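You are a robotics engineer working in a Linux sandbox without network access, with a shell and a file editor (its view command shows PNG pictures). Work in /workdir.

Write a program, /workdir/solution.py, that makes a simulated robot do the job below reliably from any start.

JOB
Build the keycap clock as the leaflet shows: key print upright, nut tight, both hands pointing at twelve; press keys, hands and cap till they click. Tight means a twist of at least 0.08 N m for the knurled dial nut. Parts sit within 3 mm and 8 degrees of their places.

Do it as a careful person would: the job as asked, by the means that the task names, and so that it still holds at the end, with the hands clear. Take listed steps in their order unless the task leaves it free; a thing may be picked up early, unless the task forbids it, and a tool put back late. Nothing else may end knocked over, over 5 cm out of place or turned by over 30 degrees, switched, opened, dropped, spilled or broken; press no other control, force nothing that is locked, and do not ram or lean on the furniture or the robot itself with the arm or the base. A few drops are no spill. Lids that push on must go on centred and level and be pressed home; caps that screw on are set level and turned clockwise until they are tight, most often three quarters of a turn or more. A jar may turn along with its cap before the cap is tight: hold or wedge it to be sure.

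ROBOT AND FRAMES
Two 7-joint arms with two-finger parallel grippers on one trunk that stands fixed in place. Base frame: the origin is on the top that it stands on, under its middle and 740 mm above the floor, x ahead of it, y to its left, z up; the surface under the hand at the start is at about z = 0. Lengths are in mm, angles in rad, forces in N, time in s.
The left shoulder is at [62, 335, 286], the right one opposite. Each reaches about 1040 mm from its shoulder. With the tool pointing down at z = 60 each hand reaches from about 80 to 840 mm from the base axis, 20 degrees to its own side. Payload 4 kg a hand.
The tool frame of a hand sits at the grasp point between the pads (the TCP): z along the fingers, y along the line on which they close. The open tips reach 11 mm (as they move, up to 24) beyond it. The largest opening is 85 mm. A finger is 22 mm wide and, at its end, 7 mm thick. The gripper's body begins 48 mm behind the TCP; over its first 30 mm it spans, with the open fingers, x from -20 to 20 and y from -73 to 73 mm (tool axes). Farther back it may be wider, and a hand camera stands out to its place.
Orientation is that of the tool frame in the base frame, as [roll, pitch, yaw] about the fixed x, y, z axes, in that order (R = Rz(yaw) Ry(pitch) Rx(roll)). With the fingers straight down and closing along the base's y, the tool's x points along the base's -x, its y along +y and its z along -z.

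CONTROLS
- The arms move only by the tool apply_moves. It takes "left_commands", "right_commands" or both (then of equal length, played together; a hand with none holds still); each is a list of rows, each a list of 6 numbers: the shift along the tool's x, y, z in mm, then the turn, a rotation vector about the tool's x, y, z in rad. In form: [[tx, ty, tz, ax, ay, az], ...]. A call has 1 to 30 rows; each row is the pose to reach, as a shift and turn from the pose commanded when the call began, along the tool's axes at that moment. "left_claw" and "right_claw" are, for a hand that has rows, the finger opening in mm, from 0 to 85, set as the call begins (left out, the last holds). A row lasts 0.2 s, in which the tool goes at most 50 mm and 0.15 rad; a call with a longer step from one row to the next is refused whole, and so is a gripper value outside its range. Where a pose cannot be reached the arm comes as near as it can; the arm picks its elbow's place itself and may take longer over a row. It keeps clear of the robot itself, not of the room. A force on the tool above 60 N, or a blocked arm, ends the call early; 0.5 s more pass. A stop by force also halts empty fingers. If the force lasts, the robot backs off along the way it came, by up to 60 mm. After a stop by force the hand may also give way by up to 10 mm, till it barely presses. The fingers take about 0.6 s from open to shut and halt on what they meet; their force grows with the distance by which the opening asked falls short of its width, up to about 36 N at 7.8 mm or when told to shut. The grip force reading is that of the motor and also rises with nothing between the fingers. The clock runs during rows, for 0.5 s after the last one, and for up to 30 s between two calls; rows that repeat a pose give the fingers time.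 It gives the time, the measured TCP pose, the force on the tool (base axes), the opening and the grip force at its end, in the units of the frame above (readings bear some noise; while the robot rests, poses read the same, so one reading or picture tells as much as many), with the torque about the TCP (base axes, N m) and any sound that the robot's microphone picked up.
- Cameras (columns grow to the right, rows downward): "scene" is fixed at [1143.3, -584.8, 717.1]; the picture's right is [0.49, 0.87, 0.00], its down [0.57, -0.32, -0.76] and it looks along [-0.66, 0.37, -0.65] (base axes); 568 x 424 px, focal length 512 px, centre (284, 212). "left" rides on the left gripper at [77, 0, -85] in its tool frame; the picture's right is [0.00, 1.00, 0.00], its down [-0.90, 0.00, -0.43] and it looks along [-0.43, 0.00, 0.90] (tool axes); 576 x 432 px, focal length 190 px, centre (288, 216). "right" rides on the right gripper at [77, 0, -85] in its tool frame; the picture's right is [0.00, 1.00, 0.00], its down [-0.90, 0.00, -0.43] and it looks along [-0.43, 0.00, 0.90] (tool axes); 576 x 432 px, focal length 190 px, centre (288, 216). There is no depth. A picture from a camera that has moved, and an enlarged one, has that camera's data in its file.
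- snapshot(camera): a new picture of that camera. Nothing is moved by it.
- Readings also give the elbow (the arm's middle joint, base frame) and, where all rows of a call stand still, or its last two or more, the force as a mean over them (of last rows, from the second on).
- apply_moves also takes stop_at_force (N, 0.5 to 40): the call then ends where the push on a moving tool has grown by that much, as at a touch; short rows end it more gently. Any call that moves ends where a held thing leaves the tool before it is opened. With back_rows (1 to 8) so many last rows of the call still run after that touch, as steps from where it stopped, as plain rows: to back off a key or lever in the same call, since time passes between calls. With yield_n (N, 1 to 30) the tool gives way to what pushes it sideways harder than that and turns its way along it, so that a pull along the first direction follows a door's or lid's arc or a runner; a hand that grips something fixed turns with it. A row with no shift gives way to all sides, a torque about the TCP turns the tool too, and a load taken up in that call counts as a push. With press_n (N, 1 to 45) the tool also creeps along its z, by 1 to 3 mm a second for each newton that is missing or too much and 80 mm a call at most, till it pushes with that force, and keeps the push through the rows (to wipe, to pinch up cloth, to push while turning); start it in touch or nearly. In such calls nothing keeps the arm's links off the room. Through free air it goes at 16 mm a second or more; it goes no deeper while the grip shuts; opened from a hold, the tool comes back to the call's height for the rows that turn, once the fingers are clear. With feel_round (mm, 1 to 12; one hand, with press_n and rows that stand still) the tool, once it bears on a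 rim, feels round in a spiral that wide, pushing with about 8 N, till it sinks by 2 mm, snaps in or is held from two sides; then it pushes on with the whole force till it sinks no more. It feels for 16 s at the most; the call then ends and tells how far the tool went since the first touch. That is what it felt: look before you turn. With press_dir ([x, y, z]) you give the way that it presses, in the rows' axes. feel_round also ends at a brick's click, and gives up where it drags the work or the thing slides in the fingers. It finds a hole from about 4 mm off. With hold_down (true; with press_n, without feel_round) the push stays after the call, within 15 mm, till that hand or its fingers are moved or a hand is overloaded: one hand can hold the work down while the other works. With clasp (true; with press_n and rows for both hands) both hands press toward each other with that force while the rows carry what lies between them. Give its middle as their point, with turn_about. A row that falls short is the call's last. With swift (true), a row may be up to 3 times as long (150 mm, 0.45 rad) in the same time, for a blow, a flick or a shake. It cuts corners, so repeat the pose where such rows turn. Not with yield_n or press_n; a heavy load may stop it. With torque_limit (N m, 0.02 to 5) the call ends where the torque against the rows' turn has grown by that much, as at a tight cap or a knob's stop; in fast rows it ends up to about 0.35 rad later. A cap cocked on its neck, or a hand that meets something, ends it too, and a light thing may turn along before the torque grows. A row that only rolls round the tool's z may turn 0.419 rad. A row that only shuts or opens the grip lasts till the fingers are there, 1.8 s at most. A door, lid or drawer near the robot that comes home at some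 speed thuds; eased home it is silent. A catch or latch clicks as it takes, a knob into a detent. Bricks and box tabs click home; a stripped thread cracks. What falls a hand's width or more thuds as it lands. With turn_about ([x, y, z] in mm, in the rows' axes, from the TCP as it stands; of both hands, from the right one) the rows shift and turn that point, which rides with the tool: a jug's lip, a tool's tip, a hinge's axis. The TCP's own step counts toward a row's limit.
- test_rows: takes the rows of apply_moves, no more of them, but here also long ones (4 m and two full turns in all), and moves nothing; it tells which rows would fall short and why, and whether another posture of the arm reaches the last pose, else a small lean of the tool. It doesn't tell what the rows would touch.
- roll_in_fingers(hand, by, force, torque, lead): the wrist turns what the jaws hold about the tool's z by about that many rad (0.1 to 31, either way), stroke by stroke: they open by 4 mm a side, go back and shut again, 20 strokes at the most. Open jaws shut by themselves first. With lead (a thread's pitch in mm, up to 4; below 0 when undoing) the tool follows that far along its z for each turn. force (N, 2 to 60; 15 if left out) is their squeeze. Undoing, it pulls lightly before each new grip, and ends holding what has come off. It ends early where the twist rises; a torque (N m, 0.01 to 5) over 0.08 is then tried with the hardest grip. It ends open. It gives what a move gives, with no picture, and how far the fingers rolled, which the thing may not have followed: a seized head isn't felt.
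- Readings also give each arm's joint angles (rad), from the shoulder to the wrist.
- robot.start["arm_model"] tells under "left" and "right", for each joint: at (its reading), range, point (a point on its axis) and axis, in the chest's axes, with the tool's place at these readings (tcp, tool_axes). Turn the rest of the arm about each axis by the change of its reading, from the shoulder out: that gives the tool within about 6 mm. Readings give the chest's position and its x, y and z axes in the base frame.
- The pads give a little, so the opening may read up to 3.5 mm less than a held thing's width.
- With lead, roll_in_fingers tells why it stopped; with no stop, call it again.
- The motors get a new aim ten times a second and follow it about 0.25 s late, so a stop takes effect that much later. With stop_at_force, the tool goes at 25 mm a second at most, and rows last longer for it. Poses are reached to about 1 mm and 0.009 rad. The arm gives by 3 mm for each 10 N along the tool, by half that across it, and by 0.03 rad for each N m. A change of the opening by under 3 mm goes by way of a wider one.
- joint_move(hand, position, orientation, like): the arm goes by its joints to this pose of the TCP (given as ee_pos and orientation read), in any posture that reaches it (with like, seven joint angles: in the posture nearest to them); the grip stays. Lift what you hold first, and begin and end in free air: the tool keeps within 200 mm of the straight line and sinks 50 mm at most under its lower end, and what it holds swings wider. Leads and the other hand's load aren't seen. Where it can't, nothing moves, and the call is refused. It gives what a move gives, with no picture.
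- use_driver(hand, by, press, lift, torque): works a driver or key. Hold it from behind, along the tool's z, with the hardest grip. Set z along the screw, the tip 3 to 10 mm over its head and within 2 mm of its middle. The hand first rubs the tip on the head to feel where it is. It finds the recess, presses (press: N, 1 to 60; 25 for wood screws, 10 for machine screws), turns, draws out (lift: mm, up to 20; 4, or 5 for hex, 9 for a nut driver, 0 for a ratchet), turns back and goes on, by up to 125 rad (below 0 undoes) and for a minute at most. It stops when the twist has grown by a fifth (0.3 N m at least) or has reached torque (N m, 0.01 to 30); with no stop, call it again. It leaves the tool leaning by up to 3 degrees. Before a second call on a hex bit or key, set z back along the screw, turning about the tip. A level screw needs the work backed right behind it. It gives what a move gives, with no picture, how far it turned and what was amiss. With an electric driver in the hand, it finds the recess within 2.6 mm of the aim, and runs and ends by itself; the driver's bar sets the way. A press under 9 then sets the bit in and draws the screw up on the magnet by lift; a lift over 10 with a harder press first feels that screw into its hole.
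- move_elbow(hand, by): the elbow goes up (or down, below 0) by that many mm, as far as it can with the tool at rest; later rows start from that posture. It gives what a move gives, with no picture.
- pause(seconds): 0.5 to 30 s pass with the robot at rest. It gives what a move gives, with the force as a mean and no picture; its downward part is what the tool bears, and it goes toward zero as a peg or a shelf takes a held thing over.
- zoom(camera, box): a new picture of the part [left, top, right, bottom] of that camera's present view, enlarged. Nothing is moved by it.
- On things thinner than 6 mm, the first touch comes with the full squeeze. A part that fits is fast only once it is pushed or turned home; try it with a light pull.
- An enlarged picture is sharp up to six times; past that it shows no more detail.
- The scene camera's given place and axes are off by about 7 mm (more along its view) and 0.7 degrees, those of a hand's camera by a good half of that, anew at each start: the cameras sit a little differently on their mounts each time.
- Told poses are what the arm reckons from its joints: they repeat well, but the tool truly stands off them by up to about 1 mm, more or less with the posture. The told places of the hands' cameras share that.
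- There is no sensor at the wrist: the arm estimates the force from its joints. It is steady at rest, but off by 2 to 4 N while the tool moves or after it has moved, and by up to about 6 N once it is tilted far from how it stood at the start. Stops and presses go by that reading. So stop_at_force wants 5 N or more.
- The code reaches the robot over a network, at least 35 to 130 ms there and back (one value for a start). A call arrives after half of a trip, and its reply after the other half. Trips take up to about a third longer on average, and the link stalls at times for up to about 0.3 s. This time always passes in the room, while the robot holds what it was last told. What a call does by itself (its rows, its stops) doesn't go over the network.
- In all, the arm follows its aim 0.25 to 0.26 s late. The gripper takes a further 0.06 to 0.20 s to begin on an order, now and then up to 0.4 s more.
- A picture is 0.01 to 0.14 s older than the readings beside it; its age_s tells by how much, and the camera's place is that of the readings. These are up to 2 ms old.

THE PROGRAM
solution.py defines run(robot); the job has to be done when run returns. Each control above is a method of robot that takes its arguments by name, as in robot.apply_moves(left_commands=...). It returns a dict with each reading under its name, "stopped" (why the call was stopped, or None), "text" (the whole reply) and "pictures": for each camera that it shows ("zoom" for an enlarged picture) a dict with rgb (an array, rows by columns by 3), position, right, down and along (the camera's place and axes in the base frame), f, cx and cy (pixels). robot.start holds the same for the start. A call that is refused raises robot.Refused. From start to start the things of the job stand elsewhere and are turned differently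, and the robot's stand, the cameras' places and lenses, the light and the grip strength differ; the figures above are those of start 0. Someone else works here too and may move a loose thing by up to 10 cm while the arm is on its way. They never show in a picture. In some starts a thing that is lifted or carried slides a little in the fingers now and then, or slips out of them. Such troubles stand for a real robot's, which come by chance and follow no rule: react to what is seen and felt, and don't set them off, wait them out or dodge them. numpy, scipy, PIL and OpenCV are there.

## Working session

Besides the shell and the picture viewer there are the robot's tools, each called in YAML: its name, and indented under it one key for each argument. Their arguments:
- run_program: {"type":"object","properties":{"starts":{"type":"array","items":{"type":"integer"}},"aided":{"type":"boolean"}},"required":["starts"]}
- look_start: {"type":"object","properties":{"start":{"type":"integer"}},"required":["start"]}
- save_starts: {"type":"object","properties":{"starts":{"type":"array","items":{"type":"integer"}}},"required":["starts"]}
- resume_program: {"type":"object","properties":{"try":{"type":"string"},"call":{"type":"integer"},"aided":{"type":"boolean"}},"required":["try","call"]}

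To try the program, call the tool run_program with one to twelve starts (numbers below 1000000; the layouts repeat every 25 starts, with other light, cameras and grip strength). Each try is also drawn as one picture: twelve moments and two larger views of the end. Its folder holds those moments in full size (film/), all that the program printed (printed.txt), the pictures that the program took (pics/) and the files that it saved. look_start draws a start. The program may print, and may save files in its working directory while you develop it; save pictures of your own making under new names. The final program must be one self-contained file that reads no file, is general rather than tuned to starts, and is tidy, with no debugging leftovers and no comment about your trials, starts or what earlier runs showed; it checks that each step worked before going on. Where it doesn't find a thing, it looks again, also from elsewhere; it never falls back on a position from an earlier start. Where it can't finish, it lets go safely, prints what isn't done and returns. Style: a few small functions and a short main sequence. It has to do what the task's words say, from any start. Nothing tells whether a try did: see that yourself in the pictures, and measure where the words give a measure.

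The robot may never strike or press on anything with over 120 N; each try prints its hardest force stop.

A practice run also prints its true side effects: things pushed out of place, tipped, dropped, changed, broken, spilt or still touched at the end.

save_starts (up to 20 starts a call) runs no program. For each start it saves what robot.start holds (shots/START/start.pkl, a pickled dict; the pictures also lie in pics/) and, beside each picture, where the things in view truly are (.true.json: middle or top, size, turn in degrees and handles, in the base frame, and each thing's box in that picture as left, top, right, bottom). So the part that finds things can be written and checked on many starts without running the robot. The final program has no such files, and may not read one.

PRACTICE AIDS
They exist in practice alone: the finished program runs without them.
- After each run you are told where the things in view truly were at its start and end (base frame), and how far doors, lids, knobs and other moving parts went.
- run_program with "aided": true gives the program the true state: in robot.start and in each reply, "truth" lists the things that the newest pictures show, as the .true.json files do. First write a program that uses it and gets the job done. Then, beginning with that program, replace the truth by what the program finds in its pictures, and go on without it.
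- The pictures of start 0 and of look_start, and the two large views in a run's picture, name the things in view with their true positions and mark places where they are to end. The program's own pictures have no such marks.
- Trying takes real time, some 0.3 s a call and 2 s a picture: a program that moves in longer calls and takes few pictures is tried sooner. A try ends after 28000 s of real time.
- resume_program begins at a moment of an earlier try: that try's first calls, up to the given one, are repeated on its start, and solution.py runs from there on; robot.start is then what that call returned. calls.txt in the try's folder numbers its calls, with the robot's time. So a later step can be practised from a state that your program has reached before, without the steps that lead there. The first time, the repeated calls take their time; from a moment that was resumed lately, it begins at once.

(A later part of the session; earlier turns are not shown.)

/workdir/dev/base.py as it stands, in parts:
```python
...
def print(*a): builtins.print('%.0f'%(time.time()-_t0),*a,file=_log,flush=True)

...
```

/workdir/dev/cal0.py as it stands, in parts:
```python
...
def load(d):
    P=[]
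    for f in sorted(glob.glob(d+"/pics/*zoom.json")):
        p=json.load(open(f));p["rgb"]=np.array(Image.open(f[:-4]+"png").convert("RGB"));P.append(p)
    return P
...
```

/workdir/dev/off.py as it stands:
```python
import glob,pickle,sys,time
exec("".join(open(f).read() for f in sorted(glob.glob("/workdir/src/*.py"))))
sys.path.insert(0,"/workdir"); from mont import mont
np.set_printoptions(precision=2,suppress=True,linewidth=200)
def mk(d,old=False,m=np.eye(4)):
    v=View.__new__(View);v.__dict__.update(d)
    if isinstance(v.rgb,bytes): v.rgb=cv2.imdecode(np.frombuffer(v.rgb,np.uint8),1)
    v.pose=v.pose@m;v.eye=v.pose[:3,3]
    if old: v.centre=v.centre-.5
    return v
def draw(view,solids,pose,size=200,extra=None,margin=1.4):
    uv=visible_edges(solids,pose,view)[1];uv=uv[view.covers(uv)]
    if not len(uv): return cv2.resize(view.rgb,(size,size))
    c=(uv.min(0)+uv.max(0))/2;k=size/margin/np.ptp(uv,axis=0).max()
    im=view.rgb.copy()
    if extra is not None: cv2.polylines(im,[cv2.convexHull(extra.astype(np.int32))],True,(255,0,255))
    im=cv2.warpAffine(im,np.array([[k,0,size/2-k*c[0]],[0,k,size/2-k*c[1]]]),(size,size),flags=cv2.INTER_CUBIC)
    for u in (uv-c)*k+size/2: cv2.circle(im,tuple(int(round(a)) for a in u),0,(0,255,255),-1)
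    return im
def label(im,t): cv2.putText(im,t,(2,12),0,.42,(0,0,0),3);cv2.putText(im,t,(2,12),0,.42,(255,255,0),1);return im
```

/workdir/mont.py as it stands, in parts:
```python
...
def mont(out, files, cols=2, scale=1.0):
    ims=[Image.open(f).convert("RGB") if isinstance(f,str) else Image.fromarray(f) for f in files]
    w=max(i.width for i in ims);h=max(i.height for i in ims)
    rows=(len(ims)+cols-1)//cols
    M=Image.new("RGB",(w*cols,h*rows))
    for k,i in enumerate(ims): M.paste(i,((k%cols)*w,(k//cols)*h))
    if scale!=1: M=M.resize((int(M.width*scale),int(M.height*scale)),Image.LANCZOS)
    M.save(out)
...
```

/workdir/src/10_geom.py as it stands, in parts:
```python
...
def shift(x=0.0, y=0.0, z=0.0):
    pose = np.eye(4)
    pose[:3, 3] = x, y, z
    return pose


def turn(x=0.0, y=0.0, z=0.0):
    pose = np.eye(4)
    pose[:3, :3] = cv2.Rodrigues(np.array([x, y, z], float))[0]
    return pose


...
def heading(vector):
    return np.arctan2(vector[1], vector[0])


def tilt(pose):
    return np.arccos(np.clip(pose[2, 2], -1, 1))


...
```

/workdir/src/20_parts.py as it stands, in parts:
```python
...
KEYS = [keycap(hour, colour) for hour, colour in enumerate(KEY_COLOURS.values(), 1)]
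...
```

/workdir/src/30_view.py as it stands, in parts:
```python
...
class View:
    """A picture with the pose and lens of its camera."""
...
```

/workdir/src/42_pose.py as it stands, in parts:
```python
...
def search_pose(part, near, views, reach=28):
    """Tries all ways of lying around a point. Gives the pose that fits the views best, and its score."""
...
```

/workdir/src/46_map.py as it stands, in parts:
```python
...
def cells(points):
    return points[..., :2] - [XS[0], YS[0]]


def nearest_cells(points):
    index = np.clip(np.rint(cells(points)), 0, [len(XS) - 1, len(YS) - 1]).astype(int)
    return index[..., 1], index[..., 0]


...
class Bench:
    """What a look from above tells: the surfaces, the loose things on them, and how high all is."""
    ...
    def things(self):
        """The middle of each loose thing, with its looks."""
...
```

```bash
cd /workdir && ./lg 015 0 80 112 | grep -v "c30\|c85"; echo; ./lg 015 11 386 407
```

```text
#80 2 {} t 139.5 [663.6, -197.2, 50.2] F [1.0, -1.9, -0.8] w 17.5 
#81 1 {sf8} t 140.7 [663.9, -197.5, 35.1] F [0.8, -1.9, -0.5] w 17.5 
#82 1 {c29.5} t 141.8 [663.9, -197.3, 35.9] F [0.5, -1.8, -0.3] w 29.0 
#83 2 {} t 142.8 [667.1, -196.2, 71.0] F [-1.0, -0.8, -0.6] w 29.0 
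#83 set_down (-) -> [ 665. -197. 14.37]
#84 3 {} t 144.0 [666.8, -196.6, 140.2] F [1.7, -0.8, 0.1] w 29.0 
#86 . joint 0 {} t 148.8 [449.8, -215.0, 360.1] F [-0.9, 0.3, 0.4] w 85.0 
#89 fit find_dial [528.2 -145.0 32.4 | yaw 2.4 tilt 0.0] 0.94 d [ 0.96 -0.59 0. 0. 0. -0. ] ([526.0, -135.0, 38.0], 2.0, 0)
#89 likeliest_place (key F2) -> [ 665.5 -198.08 14.37]
#94 search_pose (key F2,[ 665.5 -198.08 14.37],(-)) -> ([664.9 -197.4 8.1 | yaw 15.6 tilt 0.2],0.88)
#94 inspect (key F2,[ 665.5 -198.08 14.37]) -> [664.9 -197.5 8.4 | yaw -164.4 tilt 0.0]
#94 choose_grip (key F2,[664.9 -197.5 8.4 | yaw -164.4 tilt 0.0],[528.2 -145.0 32.4 | yaw 2.4 tilt 0.0],-) -> [-0.0 -0.0 25.5 | yaw 180.0 tilt 180.0]
#96 fit pick [664.9 -197.5 8.4 | yaw 0.0 tilt 0.0] 0.85 d [ 0.07 -0.07 0. 0. 0. 0. ] ([664.0, -198.0, 16.0], -165.0, 0)
#97 2 {sf12} t 164.7 [664.7, -197.5, 33.3] F [-0.7, -1.0, 1.2] w 29.7 
#98 1 {c0.0} t 165.7 [665.0, -197.6, 33.9] F [-0.4, -1.5, 1.7] w 17.5 
#99 3 {} t 166.9 [664.8, -197.5, 74.3] F [0.5, 0.3, -0.8] w 17.5 
#100 20 {} t 171.6 [599.3, -106.7, 78.1] F [1.0, -1.4, 0.0] w 17.5 
#101 2 {} t 172.6 [595.9, -101.9, 77.8] F [1.1, 0.8, -0.1] w 17.5 
#103 fit find_dial [527.1 -144.4 32.4 | yaw 2.4 tilt 0.0] 0.79 d [-1. 0.68 0. 0. 0. 0. ] ([526.0, -135.0, 38.0], 2.0, 0)
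#103 fit line_up [596.5 -102.0 51.4 | yaw 2.8 tilt 3.1] 0.90 d [ 0.68 -0.12 -0.88 -0.05 -0. 0.01] ([595.0, -102.0, 60.0], 2.0, 4)
#104 2 {} t 174.0 [594.7, -101.2, 77.5] F [0.6, -0.5, 0.8] w 17.5 
#105 1 {sf6} t 175.5 [594.2, -101.7, 61.1] F [-0.5, -0.6, 0.8] w 17.5 
#106 6 {p5} t 177.3 [594.7, -101.2, 58.5] F [-0.7, -1.3, 4.9] w 17.5 
#107 6 {p7} t 179.2 [595.1, -101.1, 58.4] F [-1.6, -2.0, 6.9] w 17.5 
#108 6 {p9} t 181.0 [595.2, -101.2, 58.0] F [-1.6, -1.4, 8.6] w 17.5 
#109 6 {p11} t 182.8 [595.3, -101.2, 58.0] F [-1.8, -2.9, 12.4] w 17.5 
#110 6 {p14} t 184.7 [595.4, -101.2, 58.0] F [-2.5, -3.2, 14.1] w 17.5 
#111 6 {p18} t 186.5 [595.4, -101.1, 57.9] F [-3.6, -4.2, 17.3] w 17.5 
#111 SETBACK in press_on (key F2) it did not click
#112 2 {} t 187.7 [594.8, -101.2, 63.7] F [0.5, -0.6, 0.4] w 17.5 

#386 3 {c30.0} t 555.2 [352.8, -196.6, 99.4] F [0.7, 0.9, 1.2] w 29.9 
#387 search_pose (key F10,[ 352.52 -196.61 15.35],(-)) -> ([351.4 -197.1 8.3 | yaw 70.5 tilt 1.5],0.83)
#387 inspect (key F10,[ 352.52 -196.61 15.35]) -> [351.5 -197.2 9.3 | yaw -109.5 tilt 0.0]
#387 choose_grip (key F10,[351.5 -197.2 9.3 | yaw -109.5 tilt 0.0],[525.9 -147.6 33.3 | yaw -1.2 tilt 0.0],-) -> [0.0 0.0 25.5 | yaw 0.0 tilt 180.0]
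#388 20 {c30.0} t 560.7 [351.6, -197.6, 73.5] F [0.3, -0.2, -0.3] w 29.9 
#389 9 {c30.0} t 563.0 [351.7, -197.2, 62.8] F [-0.1, 1.4, -0.7] w 29.9 
#390 fit pick [351.4 -197.6 9.3 | yaw 0.0 tilt 0.0] 0.69 d [-0.15 -0.39 0. 0. 0. 0. ] ([352.0, -197.0, 16.0], -109.0, 0)
#391 2 {sf12} t 565.2 [351.1, -197.8, 34.6] F [0.9, 1.2, 0.4] w 29.9 
#392 1 {c0.0} t 566.5 [351.2, -197.8, 34.6] F [0.8, 0.3, 0.4] w 16.9 
#393 3 {} t 567.7 [351.5, -197.1, 84.3] F [-0.5, -1.2, 1.2] w 15.5 
#394 15 {} t 571.3 [457.8, -106.1, 83.8] F [1.3, 0.3, 0.0] w 15.5 
#395 2 {} t 572.3 [457.8, -106.0, 78.3] F [0.8, 0.8, 0.2] w 15.5 
#397 fit find_dial [525.2 -147.5 33.3 | yaw -1.2 tilt 0.0] 0.80 d [-0.78 0.14 0. 0. 0. -0. ] ([526.0, -138.0, 38.0], -1.0, 0)
#397 fit line_up [456.8 -106.8 49.3 | yaw -0.5 tilt 1.0] 0.64 d [-1.04 -0.7 -3.54 -0.01 -0.01 0.01] ([457.0, -106.0, 56.0], -1.0, 7)
#398 2 {} t 573.5 [457.1, -105.4, 78.5] F [-0.6, 0.1, 1.1] w 15.5 
#399 1 {sf6} t 574.7 [457.6, -106.3, 63.1] F [1.7, 0.2, 1.3] w 15.5 
#400 6 {p5} t 576.5 [457.6, -106.1, 62.8] F [1.4, -1.5, 5.6] w 15.5 
#401 6 {p7} t 578.4 [457.5, -106.2, 62.7] F [1.0, -2.1, 7.2] w 15.5 
#402 6 {p9} t 580.2 [457.7, -106.1, 62.5] F [0.2, -2.2, 9.8] w 15.5 
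#403 6 {p11} t 582.0 [457.8, -106.0, 62.4] F [0.3, -1.8, 12.0] w 15.5 
#404 6 {p14} t 583.7 [458.0, -105.9, 62.3] F [-1.0, -1.6, 13.9] w 15.5 
#405 6 {p18} t 585.5 [458.3, -105.6, 62.4] F [-2.0, -1.5, 18.1] w 15.5 
#405 SETBACK in press_on (key F10) it did not click
#406 2 {} t 586.6 [456.7, -105.7, 66.3] F [0.2, 0.8, 1.1] w 15.5 
#407 1 {} t 587.4 [457.9, -106.0, 75.7] F [0.3, 0.6, -0.3] w 15.5 
```

```bash
cd /workdir && ./lg 015 0 186 207 | cut -c1-170; grep -h "fit line_up" runs/015_start{2,6,8,11}/log.txt | sed -E 's/^ *[0-9]+ //; s/ +/ /g; s/fit line_up \[[^]]*\]//' | cut -c1-110
```

```text
#187 20 {c30.0} t 306.9 [674.0, -243.3, 99.5] F [-0.5, -0.6, 0.0] w 30.1 
#188 3 {c30.0} t 308.1 [673.7, -244.3, 99.3] F [-0.3, -1.5, -0.2] w 30.1 
#189 search_pose (key F3,[ 674. -244. 14.37],(-)) -> ([673.8 -244.7 8.3 | yaw 14.6 tilt 0.7],0.89)
#189 inspect (key F3,[ 674. -244. 14.37]) -> [673.8 -244.7 8.4 | yaw 104.6 tilt 0.0]
#189 choose_grip (key F3,[673.8 -244.7 8.4 | yaw 104.6 tilt 0.0],[527.7 -145.1 32.4 | yaw 2.3 tilt 0.0],-) -> [0.0 -0.0 25.5 | yaw -90.0 tilt 180.0]
#190 13 {c30.0} t 312.4 [674.3, -244.8, 62.1] F [-0.3, -1.0, -0.2] w 30.1 
#191 fit pick [673.4 -244.2 8.4 | yaw 0.0 tilt 0.0] 0.88 d [-0.48 0.44 0. 0. 0. 0. ] ([672.0, -245.0, 16.0], 105.0, 0)
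#192 2 {sf12} t 314.5 [673.5, -244.5, 33.6] F [-0.2, -0.4, 0.2] w 30.1 
#193 1 {c0.0} t 315.6 [673.6, -244.5, 33.8] F [0.0, -0.1, 1.0] w 17.5 
#194 3 {} t 316.8 [673.1, -244.4, 74.4] F [-1.1, 0.0, 0.4] w 17.5 
#195 16 {} t 320.6 [608.1, -141.7, 77.7] F [0.2, 0.6, -0.5] w 17.5 
#197 fit find_dial [527.2 -144.9 32.4 | yaw 2.3 tilt 0.0] 0.60 d [-0.53 0.27 0. 0. 0. -0. ] ([526.0, -135.0, 38.0], 2.0, 0)
#197 fit find_dial [527.2 -144.7 32.4 | yaw -68.9 tilt 0.0] 0.43 d [-0.59 -0.57 0. 0. 0. -0.02] ([526.0, -135.0, 38.0], 2.0, 0)
#197 fit line_up [607.7 -140.8 50.6 | yaw 3.1 tilt 1.9] 0.81 d [-0.39 1.01 -1.6 -0.01 -0.03 0.01] ([607.0, -143.0, 60.0], 2.0, 2)
#198 10 {} t 324.2 [555.6, -219.0, 77.9] F [-0.5, 0.6, 0.1] w 17.5 
#200 fit find_dial [526.9 -145.0 32.4 | yaw -68.9 tilt 0.0] 0.46 d [ 0.16 -0.45 0. 0. 0. 0. ] ([526.0, -135.0, 38.0], 2.0, 0)
#200 fit find_dial [526.8 -145.0 32.4 | yaw 2.5 tilt 0.0] 0.69 d [-0.25 0.04 0. 0. 0. -0.01] ([526.0, -135.0, 38.0], 2.0, 0)
#200 fit line_up [556.8 -218.6 50.8 | yaw -68.1 tilt 1.8] 0.77 d [ 0.03 1.17 -1.57 -0.01 -0.03 0.01] ([555.0, -219.0, 60.0], -69.0, 2)
#201 10 {} t 327.7 [606.5, -141.2, 77.9] F [-0.9, -0.9, -0.2] w 17.1 
#203 fit find_dial [527.1 -144.9 32.4 | yaw 2.5 tilt 0.0] 0.66 d [0.31 0.08 0. 0. 0. 0. ] ([526.0, -135.0, 38.0], 2.0, 0)
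#203 fit find_dial [527.2 -144.7 32.4 | yaw -67.3 tilt 0.0] 0.43 d [-0.57 -0.63 0. 0. 0. -0.01] ([526.0, -135.0, 38.0], 2.0, 0)
#203 fit line_up [606.2 -139.0 49.5 | yaw 4.9 tilt 2.7] 0.66 d [-0.2 2.16 -2.91 -0.01 0.05 0.05] ([605.0, -142.0, 60.0], 2.0, 2)
#204 10 {} t 331.2 [558.4, -219.0, 77.9] F [-0.1, 1.1, 0.2] w 17.1 
#206 fit find_dial [526.9 -145.3 32.4 | yaw -67.9 tilt 0.0] 0.47 d [ 0.4 -0.53 0. 0. 0. -0.01] ([526.0, -135.0, 38.0], 2.0, 0)
#206 fit find_dial [526.7 -145.2 32.4 | yaw 2.5 tilt 0.0] 0.66 d [-0.29 0.8 0. 0. 0. -0.01] ([526.0, -135.0, 38.0], 2.0, 0)
#206 fit line_up [559.6 -218.7 50.7 | yaw -66.6 tilt 2.0] 0.77 d [ 0.12 1.26 -1.7 -0.01 -0.03 0.01] ([557.0, -219.0, 60.0], -67.0, 2)
#206 SETBACK in line_up (key F3,20) it could not be lined up
#207 20 {} t 336.9 [587.7, -274.8, 74.9] F [1.0, -0.2, 0.4] w 17.1 
#33  0.71 d [-0.37 -0.17 -1.07 -0.01 0.04 0. ] ([559.0, -83.0, 60.0], 0.0, 3)
#90  0.71 d [-0.73 1.77 -1.32 -0.01 0.05 0.04] ([587.0, -111.0, 60.0], 0.0, 4)
#122  0.73 d [ 1.56 -0.45 -0.66 -0.07 -0. -0.01] ([600.0, -151.0, 61.0], 0.0, 4)
#169  0.82 d [-0.85 -1.01 -0.52 -0.02 0.07 -0. ] ([589.0, -191.0, 60.0], 0.0, 4)
#200  0.61 d [-0.89 -1.7 -0.19 -0.02 -0.01 -0.04] ([559.0, -221.0, 61.0], 0.0, 4)
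#232  0.73 d [-2.09 -0.34 -0.35 -0.07 -0. 0.01] ([518.0, -231.0, 61.0], 0.0, 3)
#261  0.80 d [-0.54 -0.47 -0.35 0.06 0. -0.02] ([479.0, -222.0, 60.0], -1.0, 3)
#305  0.79 d [-1.85 -0.18 -1.08 0.08 0. -0.01] ([449.0, -192.0, 60.0], 0.0, 3)
#336  0.53 d [ 3.71 0.65 5.11 0.09 -0.11 0.01] ([438.0, -152.0, 60.0], 0.0, 3)
#366  0.76 d [-1.16 -0.89 -0.69 -0.07 -0.02 -0.01] ([449.0, -111.0, 61.0], -1.0, 4)
#398  0.69 d [-0.05 1.81 -0.4 0. -0.05 0.01] ([479.0, -81.0, 60.0], 0.0, 3)
#462  0.68 d [-0.34 2.76 -2.5 -0. 0.03 0.03] ([518.0, -70.0, 60.0], -1.0, 4)
#491  0.74 d [ 0.84 0.88 1.37 -0. -0.01 0.35] ([519.0, -152.0, 84.0], -48.0, 0)
#34  0.68 d [-0.05 0.52 -1.64 -0. -0.01 -0.03] ([493.0, -192.0, 60.0], -175.0, 2)
#80  0.70 d [ 1.09 -0. -0.69 -0.03 0.01 -0. ] ([461.0, -167.0, 60.0], -174.0, 3)
#126  0.70 d [ 0.79 0.13 -1.88 0.06 0.02 -0.01] ([447.0, -127.0, 59.0], -175.0, 3)
#191  0.71 d [ 1.69 -0.32 -2.85 -0.02 0. -0. ] ([455.0, -86.0, 59.0], -175.0, 2)
#222  0.70 d [-0.13 -2.76 -1.47 0.01 -0.02 -0.01] ([482.0, -54.0, 61.0], -175.0, 2)
#34  0.71 d [ 0.15 0.45 -1.31 0.01 0.03 -0. ] ([560.0, -82.0, 60.0], 0.0, 2)
#80  0.71 d [ 0.09 0.29 -0.63 -0.01 0.03 -0.01] ([589.0, -111.0, 60.0], 0.0, 2)
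#126  0.69 d [ 0.22 -1.5 -2. -0.02 0. 0. ] ([599.0, -151.0, 59.0], 0.0, 0)
#33  0.84 d [-0.08 1.75 -2.32 -0.01 0. 0. ] ([567.0, -80.0, 61.0], 0.0, 1)
#84  0.71 d [ 2.4 -0.25 -3.12 0.03 -0.02 -0.01] ([596.0, -110.0, 60.0], -1.0, 2)
#147  0.73 d [ 0.82 -0.06 -3.29 0.04 0. -0.02] ([607.0, -149.0, 60.0], -2.0, 3)
#195  0.74 d [-0.23 -1.54 -2.73 -0.01 0.06 -0.02] ([594.0, -189.0, 59.0], -1.0, 2)
#226  0.73 d [-0.22 -1.69 -2.87 0.01 -0.07 0.01] ([565.0, -217.0, 60.0], -1.0, 3)
#258  0.65 d [-0.4 -1.56 -2.6 0.01 -0.04 0. ] ([524.0, -227.0, 60.0], -1.0, 3)
#288  0.67 d [ 0.43 0.14 -0.54 -0. -0.08 0.02] ([485.0, -217.0, 58.0], 0.0, 0)
#334  0.68 d [ 0.44 1.57 4.02 -0.06 -0.01 0.02] ([456.0, -186.0, 61.0], -1.0, 3)
#366  0.70 d [-3.04 0.16 -3.17 -0.04 -0.02 -0. ] ([445.0, -145.0, 60.0], -1.0, 3)
#397  0.64 d [-1.04 -0.7 -3.54 -0.01 -0.01 0.01] ([457.0, -106.0, 56.0], -1.0, 7)
#431  0.70 d [-1.75 0.21 -1.42 -0.03 -0.02 -0. ] ([457.0, -106.0, 60.0], 0.0, 2)
#462  0.73 d [-0.54 0.74 -1.16 -0.02 0.01 -0. ] ([487.0, -76.0, 60.0], -1.0, 0)
#509  0.81 d [-0.27 1.66 -2.49 -0.01 -0.04 0. ] ([527.0, -67.0, 60.0], -1.0, 2)
#540  0.87 d [ 0.05 0.41 0.43 0.02 -0.01 -0.04] ([526.0, -147.0, 84.0], -25.0, 1)
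```

```bash
cd /workdir && ./lg 015 6 143 160 | cut -c1-200; echo; ./lg 015 11 101 128 | cut -c1-200
```

```text
#144 fit find_dial [526.8 -118.8 33.2 | yaw -174.7 tilt 0.0] 0.90 d [-0.32 -1. 0. 0. 0. -0. ] ([528.0, -130.0, 38.0], -174.0, 0)
#144 likeliest_place (key F4) -> [ 248.25 -165.36 15.23]
#145 11 {c30.0} t 206.9 [247.9, -165.4, 100.1] F [-1.1, 0.6, 0.2] w 30.8 
#147 20 {c30.0} t 211.6 [248.9, -165.5, 100.6] F [-0.6, 1.1, -0.6] w 30.8 
#148 3 {c30.0} t 212.7 [248.3, -165.8, 100.1] F [-1.0, 0.5, -0.4] w 30.8 
#149 search_pose (key F4,[ 248.25 -165.36 15.23],(-)) -> ([247.5 -167.6 8.8 | yaw 15.6 tilt 0.8],0.93)
#149 inspect (key F4,[ 248.25 -165.36 15.23]) -> [247.5 -167.7 9.2 | yaw 15.6 tilt 0.0]
#149 choose_grip (key F4,[247.5 -167.7 9.2 | yaw 15.6 tilt 0.0],[526.8 -118.8 33.2 | yaw -174.7 tilt 0.0],-) -> [1.7 0.0 26.4 | yaw -0.0 tilt 175.0]
#150 15 {c30.0} t 217.2 [251.7, -166.7, 63.4] F [-0.4, 0.7, -0.9] w 30.8 
#151 fit pick [247.7 -167.6 9.2 | yaw 0.0 tilt 0.0] 0.75 d [0.15 0.07 0. 0. 0. 0. ] ([248.0, -169.0, 16.0], 14.0, 0)
#152 2 {sf12} t 219.1 [248.6, -166.9, 35.6] F [-0.2, 0.7, 0.5] w 30.8 
#153 1 {c0.0} t 220.1 [248.6, -167.0, 35.6] F [-0.5, 0.9, 0.1] w 17.2 
#154 3 {} t 221.3 [249.1, -166.8, 76.0] F [-0.9, -0.6, -0.7] w 17.2 
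#155 20 {} t 224.3 [353.2, -125.2, 78.7] F [-0.6, 0.4, 0.0] w 0.0 STOP stopped in row 13 (right hand): the held thing left the tool; the commanded pose is now the measured one 
#155 SETBACK in line_up (key F4,20) the arm met something on its way
#156 1 {c12.0} t 225.7 [353.1, -125.2, 78.7] F [-0.3, 0.3, -0.1] w 12.0 
#157 2 {} t 226.7 [353.0, -125.4, 113.7] F [-1.1, 1.5, -0.8] w 12.0 
#158 2 {} t 227.7 [352.5, -125.4, 140.0] F [-0.2, -0.1, -1.3] w 12.0 
#159 20 {c85.0} t 232.2 [434.1, -200.7, 323.2] F [-1.1, 0.8, 0.0] w 85.2 
#160 5 {c85.0} t 233.9 [450.1, -215.2, 360.5] F [-1.5, 0.0, 0.1] w 85.2 

#101 fit find_dial [525.9 -147.5 33.3 | yaw -1.2 tilt 0.0] 0.91 d [ 0.87 -0.18 0. 0. 0. -0. ] ([526.0, -138.0, 38.0], -1.0, 0)
#101 likeliest_place (key F3) -> [ 828.47 -277.38 15.35]
#102 12 {c30.0} t 160.4 [815.6, -278.4, 99.4] F [-0.4, -0.2, -0.9] w 31.0 
#104 20 {c30.0} t 165.0 [816.0, -278.1, 99.6] F [-1.2, 0.0, -0.3] w 31.0 
#105 3 {c30.0} t 166.2 [815.7, -278.2, 99.2] F [-0.9, 0.7, 1.2] w 31.0 
#106 search_pose (key F3,[ 828.47 -277.38 15.35],(-)) -> ([829.4 -276.6 8.9 | yaw 67.8 tilt 1.3],0.83)
#106 inspect (key F3,[ 828.47 -277.38 15.35]) -> [829.3 -276.5 9.3 | yaw 157.8 tilt 0.0]
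#106 choose_grip (key F3,[829.3 -276.5 9.3 | yaw 157.8 tilt 0.0],[525.9 -147.5 33.3 | yaw -1.2 tilt 0.0],-) -> [6.7 -0.0 27.2 | yaw 180.0 tilt 170.0]
#107 16 {c30.0} t 170.9 [818.5, -272.4, 64.1] F [-0.1, 1.2, 0.3] w 31.0 
#108 fit pick [829.5 -276.6 9.3 | yaw 0.0 tilt 0.0] 0.85 d [ 0.19 -0.11 0. 0. 0. 0. ] ([829.0, -276.0, 16.0], 158.0, 0)
#109 2 {sf12} t 172.9 [823.1, -274.3, 36.7] F [-1.1, 0.0, 1.5] w 31.0 
#110 1 {c0.0} t 174.5 [823.2, -274.3, 36.5] F [-1.8, 1.2, 0.7] w 16.6 
#111 2 {} t 176.4 [823.3, -274.4, 64.3] F [0.7, 1.2, 1.6] w 16.6 
#112 9 {} t 178.5 [706.4, -234.5, 63.6] F [-1.1, 0.5, 1.2] w 0.0 STOP stopped in row 8 (right hand): the held thing left the tool; the commanded pose is now the measured one 
#112 SETBACK in set_down (-) the arm met something on its way
#113 1 {c12.0} t 180.4 [707.1, -234.4, 64.8] F [-1.0, 0.6, 0.3] w 11.9 
#114 2 {} t 181.4 [701.6, -235.6, 99.1] F [-0.9, 0.0, -0.9] w 11.9 
#115 3 {} t 182.6 [701.1, -235.2, 140.2] F [-1.4, -0.7, 1.4] w 11.9 
#116 14 {c85.0} t 185.9 [449.9, -215.2, 360.7] F [0.7, 0.2, -0.4] w 85.3 
#117 . joint 0 {} t 187.1 [450.2, -215.1, 360.4] F [1.1, -0.4, 0.3] w 85.3 
#120 fit find_dial [525.6 -147.9 33.3 | yaw -1.2 tilt 0.0] 0.92 d [-0.26 -0.43 0. 0. 0. -0. ] ([526.0, -138.0, 38.0], -1.0, 0)
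#120 likeliest_place (key F3) -> [ 808.82 -256.38 15.35]
#121 12 {c30.0} t 191.0 [801.2, -257.3, 100.4] F [-0.3, 0.7, 0.0] w 29.9 
#123 20 {c30.0} t 195.9 [800.5, -257.3, 99.1] F [-0.4, 0.8, -0.9] w 29.9 
#124 3 {c30.0} t 197.1 [800.1, -257.0, 100.0] F [-1.8, -0.4, 0.8] w 29.9 
#125 search_pose (key F3,[ 808.82 -256.38 15.35],(-)) -> ([809.1 -254.9 8.9 | yaw 81.0 tilt 1.3],0.88)
#125 inspect (key F3,[ 808.82 -256.38 15.35]) -> [809.0 -254.8 9.3 | yaw 171.0 tilt 0.0]
#125 choose_grip (key F3,[809.0 -254.8 9.3 | yaw 171.0 tilt 0.0],[525.6 -147.9 33.3 | yaw -1.2 tilt 0.0],-) -> [0.6 -0.0 27.2 | yaw 180.0 tilt 170.0]
#126 14 {c30.0} t 201.3 [803.5, -254.1, 64.4] F [-1.7, 0.0, -0.7] w 29.9 
#127 fit pick [811.0 -254.9 9.3 | yaw 0.0 tilt 0.0] 0.10 d [ 1.94 -0.12 0. 0. 0. 0. ] ([802.0, -305.0, 16.0], -172.0, 0)
#127 SETBACK in pick (key F3,[809.0 -254.8 9.3 | yaw 171.0 tilt 0.0],[0.6 -0.0 27.2 | yaw 180.0 tilt 170.0]) it is no longer where it was seen
#128 3 {} t 202.6 [803.6, -253.2, 140.3] F [-0.5, 0.3, 0.1] w 29.9 
```

```bash
cd /workdir && cat dev/t3.py; ./lg 015 3 88 101 | cut -c1-200; ls runs/015_start3/pics | head -50 | tr '\n' ' '; grep -n zoom runs/015_start3/calls.txt | head -3 | cut -c1-200
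```

```text
from off import *
M=pickle.load(open("tmp/mounts.pkl","rb"));ims=[];F={i:[] for i in range(16)}
for r,s in [(12,s) for s in (1,2,3,6,8,11)]+[(11,4)]:
    D=pickle.load(open(f"runs/0{r}_start{s}/out.pkl","rb"))
    T=D[0][1][1:] if r==12 else [d[1] for d in D[3::2]]
    V=[mk(d[2],r==11,m=M[s][0] if s in M else np.eye(4)) for d in D[:3][::-1]]
    if r==11: V=[V[1],V[0],V[2]]
    t0=time.time()
    dial,sc=fit_edges(dial_shape([]),spot_dial(V[0],40),V[:1],free=(0,1,2,5))
    b=Bench(V,dial,[]);th=list(b.things());print(s,as_row(dial),sc,len(th),time.time()-t0)
    im=np.uint8(np.dstack([b.board*100+b.loose*150]*3));C=[]
    for i,t in enumerate(T):
        c=np.array(t["centre"])
        if i>12: a=np.radians(t["yaw"]);c=c-(18.5,29.5)[i-13]*np.array([-np.sin(a),np.cos(a),0])
        C.append(c)
    E=[]
    for p,l in th:
        d=norm((C-p)[:,:2],axis=1);i=d.argmin() if d.min()<16 else 15;F[i].append(l);cv2.circle(im,tuple(cells(p).astype(int)),2,(255,0,0),-1)
        if i<15: E.append(p-C[i])
    print(np.mean(E,0),np.abs(E).max(0));ims.append(im)
for i in range(15): print(i+1,len(F[i]),np.median(F[i],0),np.min(F[i],0),np.max(F[i],0))
print(np.array(F[15]))
mont("tmp/a.png",ims,3,.55)
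#88 fit find_dial [530.0 -150.3 33.4 | yaw 2.3 tilt 0.0] 0.85 d [ 0.21 -0.1 0. 0. 0. -0. ] ([530.0, -141.0, 38.0], 2.0, 0)
#88 fit check [597.6 -107.5 33.5 | yaw 2.2 tilt 0.0] 0.73 d [-0. 0. 0.13 0. 0. -0. ] ([598.0, -108.0, 40.0], 2.0, 0)
#89 3 {} t 134.1 [596.9, -107.4, 140.0] F [-0.4, 1.3, -2.6] w 29.2 
#90 20 {c85.0} t 138.7 [551.3, -146.6, 281.8] F [0.9, 1.1, -1.5] w 84.9 
#91 15 {c85.0} t 142.4 [519.6, -174.4, 380.2] F [-0.4, 0.3, -2.0] w 84.9 
#92 . joint 0 {} t 143.4 [520.1, -174.9, 379.2] F [-0.1, -0.3, -0.6] w 84.9 
#95 fit find_dial [529.9 -150.2 33.4 | yaw 2.2 tilt 0.0] 0.93 d [-0.05 0.07 0. 0. 0. -0. ] ([530.0, -141.0, 38.0], 2.0, 0)
#95 likeliest_place (key F3) -> [ 824.21 -328.4 6. ]
#96 12 {c30.0} t 147.6 [811.9, -328.4, 90.0] F [0.1, 0.4, -0.2] w 29.7 
#98 20 {c30.0} t 152.6 [811.0, -328.7, 89.4] F [1.3, 0.4, -1.2] w 29.7 
#99 3 {c30.0} t 153.8 [811.7, -329.0, 90.7] F [-0.5, 1.1, -2.8] w 29.7 
#100 search_pose (key F3,[ 824.21 -328.4 6. ],(-)) -> ([823.4 -324.8 4.0 | yaw 2.1 tilt 31.6],0.87)
#100 inspect (key F3,[ 824.21 -328.4 6. ]) -> [823.4 -324.8 4.0 | yaw -87.8 tilt 31.6]
#100 SETBACK in choose_grip (key F3,[823.4 -324.8 4.0 | yaw -87.8 tilt 31.6],[529.9 -150.2 33.4 | yaw 2.2 tilt 0.0],-) there is no room to grip it
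#101 3 {} t 156.0 [811.2, -328.3, 140.3] F [-0.6, 0.1, -0.2] w 29.7 
000_left.json 000_left.png 000_right.json 000_right.png 000_scene.json 000_scene.png 004_zoom.json 004_zoom.png 006_zoom.json 006_zoom.png 009_zoom.json 009_zoom.png 011_zoom.json 011_zoom.png 014_zoom.json 014_zoom.png 016_zoom.json 016_zoom.png 023_zoom.json 023_zoom.png 024_zoom.json 024_zoom.png 025_zoom.json 025_zoom.png 027_zoom.json 027_zoom.png 031_zoom.json 031_zoom.png 035_zoom.json 035_zoom.png 041_zoom.json 041_zoom.png 042_zoom.json 042_zoom.png 053_zoom.json 053_zoom.png 054_zoom.json 054_zoom.png 059_zoom.json 059_zoom.png 060_zoom.json 060_zoom.png 061_zoom.json 061_zoom.png 063_zoom.json 063_zoom.png 067_zoom.json 067_zoom.png 070_zoom.json 070_zoom.png 3:3 7.6 s zoom
5:5 10.5 s zoom
7:7 13.8 s zoom
```

```bash
cd /workdir && cat runs/015_start3/pics/023_zoom.json; echo; grep zoom runs/015_start3/calls.txt | awk '{printf $1" "}' | cut -c1-200; echo; ls runs/015_start3/pics/*zoom.png | wc -l;  grep -c zoom runs/015_start3/calls.txt; sed -n 1,12p runs/015_start3/calls.txt | cut -c1-100
```

```text
{"position": [519.3, -251.6, 464.4], "right": [-1.0, 0.0002, -0.004], "down": [-0.0016, 0.902, 0.4318], "along": [0.0037, 0.4318, -0.9019], "f": 380.5, "cx": 286.0, "cy": 342.0, "age_s": 0.107}
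3 5 7 9 11 13 18 19 20 22 25 28 33 34 43 44 48 49 50 52 55 57 66 69 71 77 78 87 88 93 94 95 97 100 105 106 107 109 112 117 118 119 121 124 129 130 131 133 136 141 142 143 145 148 153 154 155 157 160 1

75
75
1 3.8 s apply_moves
2 7.5 s joint_move
3 7.6 s zoom
4 10.4 s apply_moves
5 10.5 s zoom
6 13.6 s apply_moves
7 13.8 s zoom
8 18.2 s apply_moves
9 18.4 s zoom
10 22.9 s apply_moves
11 23.1 s zoom
12 26.2 s apply_moves
```

```bash
cd /workdir && cat >> dev/off.py <<'EOF'
import json,re
def zooms(run,start):
    d=f"/workdir/runs/{run:03d}_start{start}"
    calls=[int(l.split()[0]) for l in open(d+"/calls.txt") if l.rstrip().endswith("zoom")]
    files=sorted(glob.glob(d+"/pics/*_zoom.png"),key=lambda f:int(f.split("/")[-1].split("_")[0]))
    return dict(zip(calls[-len(files):],files))
def V(run,start,call):
    f=zooms(run,start)[call];p=json.load(open(f[:-3]+"json"));p["rgb"]=cv2.imread(f)[...,::-1].copy()
    return View(p,pickle.load(open(f"/workdir/runs/{run:03d}_start{start}/out.pkl","rb"))[0])
def P(p): return "[%.1f %.1f %.1f | yaw %.1f tilt %.1f]"%(*p[:3,3],np.degrees(heading(p[:,0])),np.degrees(tilt(p)))
EOF
cat > dev/t4.py <<'EOF'
from off import *
vs=[V(15,3,c) for c in (93,94,95)]
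dial=shift(529.9,-150.2,33.4)@turn(z=np.radians(2.2))
b=Bench(vs,dial,KEYS[:2])
im=np.uint8(np.dstack([b.board*100+b.loose*150]*3));im[...,2]=np.clip(b.fixed*5,0,255)
for p,l in b.things(): cv2.circle(im,tuple(cells(p).astype(int)),2,(255,0,0),-1)
cv=[V(15,3,c) for c in (97,100)]
pose,s=search_pose(KEYS[2],np.array([824.2,-328.4,6]),cv);print(pose,s)
mont("tmp/a.png",[cv2.resize(im,None,fx=.6,fy=.6),vs[2].rgb[:354,:564]]+[draw(v,KEYS[2].shape,pose,354,margin=2.5) for v in cv],2,.85)
pickle.dump((pose,dial),open("tmp/lean.pkl","wb"))
print(b.fixed[nearest_cells(np.array([[823,y,0] for y in range(-335,-305,2)]))])
EOF
python dev/t4.py
```

```text
[[   1.     -0.03    0.02  823.44]
 [   0.04    0.85   -0.52 -324.78]
 [   0.      0.52    0.85    4.05]
 [   0.      0.      0.      1.  ]] 0.8720181023373323
[0.  0.  0.  0.  0.  0.  0.  0.  9.4 9.4 9.4 9.4 9.4 9.4 9.4]
```

View /workdir/tmp/a.png

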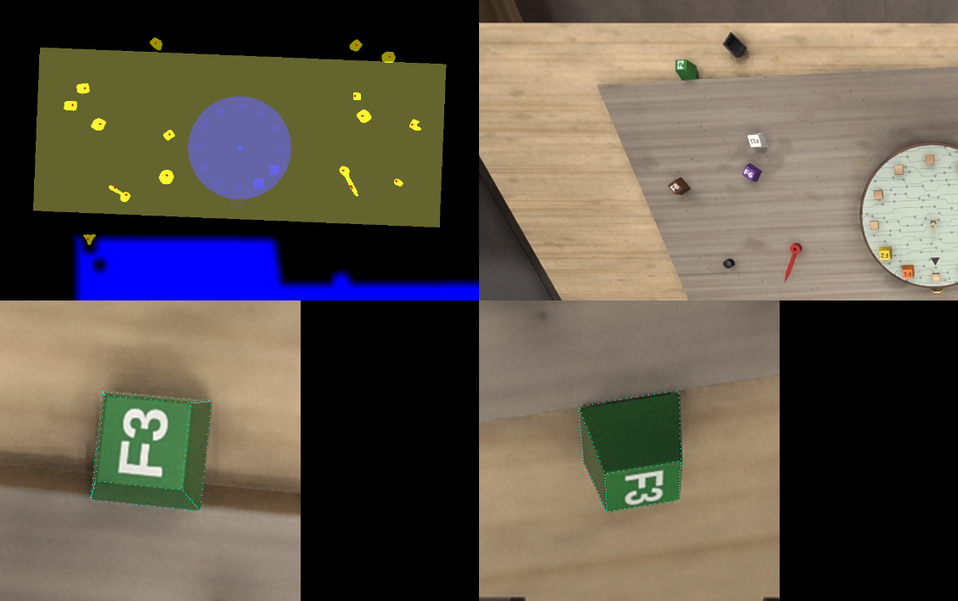

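```bash
cd /workdir && ls runs/015_start2 | tr '\n' ' '; cat runs/015_start2/printed.txt | tail -3; ./lg 015 11 540 550 | cut -c1-200; grep -h "fit find_dial" runs/015_start*/log.txt | sed -E 's/.*\] ([01]\.[0-9]+) d.*/\1/' | sort -n | awk '{a[int($1*20)]++} END{for(i=0;i<=20;i++) if(a[i]) printf "%.2f:%d ",i/20,a[i]}'; echo; grep -h "fit check" runs/015_start*/log.txt | sed -E 's/.*\] ([01]\.[0-9]+) d \[ *-?0\. +-?0\. +(-?[0-9.]+).*/\1\/\2/' | sort -n | tr '\n' ' '
```

```text
calls.txt film film.png log.txt out.pkl pics printed.txt solution.py Not done: dial nut, hour hand, minute hand, cap (it was not found).
#540 fit find_dial [525.5 -146.6 33.3 | yaw -1.3 tilt 0.0] 0.73 d [-0.57 0.27 0. 0. 0. -0. ] ([526.0, -137.0, 38.0], -1.0, 0)
#540 fit line_up [525.9 -146.9 79.5 | yaw -25.6 tilt 1.5] 0.87 d [ 0.05 0.41 0.43 0.02 -0.01 -0.04] ([526.0, -147.0, 84.0], -25.0, 1)
#541 2 {} t 761.1 [525.7, -147.1, 104.8] F [-0.3, 0.4, 0.2] w 22.7 
#542 1 {sf6} t 763.3 [525.3, -146.9, 66.2] F [-0.6, -0.8, 0.4] w 22.7 
#543 6 {p5} t 765.0 [525.4, -146.6, 64.5] F [-0.6, -0.7, 5.0] w 22.7 
#544 7 {p3} t 769.4 [526.2, -145.8, 64.0] F [1.9, 2.4, 3.3] w 22.7 
#545 fit find_dial [525.7 -146.3 33.3 | yaw -1.3 tilt 0.0] 0.67 d [0.22 0.29 0. 0. 0. 0. ] ([526.0, -137.0, 38.0], -1.0, 0)
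#545 SETBACK in find_dial ((-)) the dial is not in sight
#546 3 {} t 771.2 [525.7, -146.9, 103.3] F [0.4, 0.6, -4.8] w 22.7 
#547 1 {} t 772.0 [525.8, -146.7, 103.4] F [0.8, 0.7, -4.6] w 22.7 
#548 20 {} t 776.6 [416.7, -50.5, 103.4] F [0.4, -0.6, -5.9] w 22.7 
#549 1 {} t 777.4 [417.3, -49.6, 103.9] F [0.5, -0.1, -5.0] w 22.7 
#550 3 {} t 778.5 [418.8, -49.1, 59.3] F [0.8, -2.5, 12.6] w 22.7 
0.15:3 0.20:13 0.25:7 0.40:10 0.45:6 0.55:1 0.60:9 0.65:12 0.70:8 0.75:27 0.80:49 0.85:43 0.90:38 0.95:8 
0.68/-0.18 0.73/-0.1 0.73/0.08 0.73/0.13 0.75/-0.25 0.77/-0.11 0.77/-0.23 0.78/-0.4 0.78/-0.47 0.78/0.33 0.79/-0.13 0.80/-0.07 0.80/-0.19 0.80/-0.38 0.80/0.29 0.81/-0.15 0.81/-0.52 0.81/0.15 0.82/-0.27 0.82/-0.28 0.82/-0.41 0.84/-0.46 0.85/-0.36 0.86/-0.26 0.86/0.02 0.86/0.26 0.87/-0.2 0.87/-0.27 0.87/-0.34 0.87/0.3 0.88/-0.19 0.88/0.1 0.90/-0.12 0.90/-0.36 0.91/-0.14 0.92/-0.27 
```

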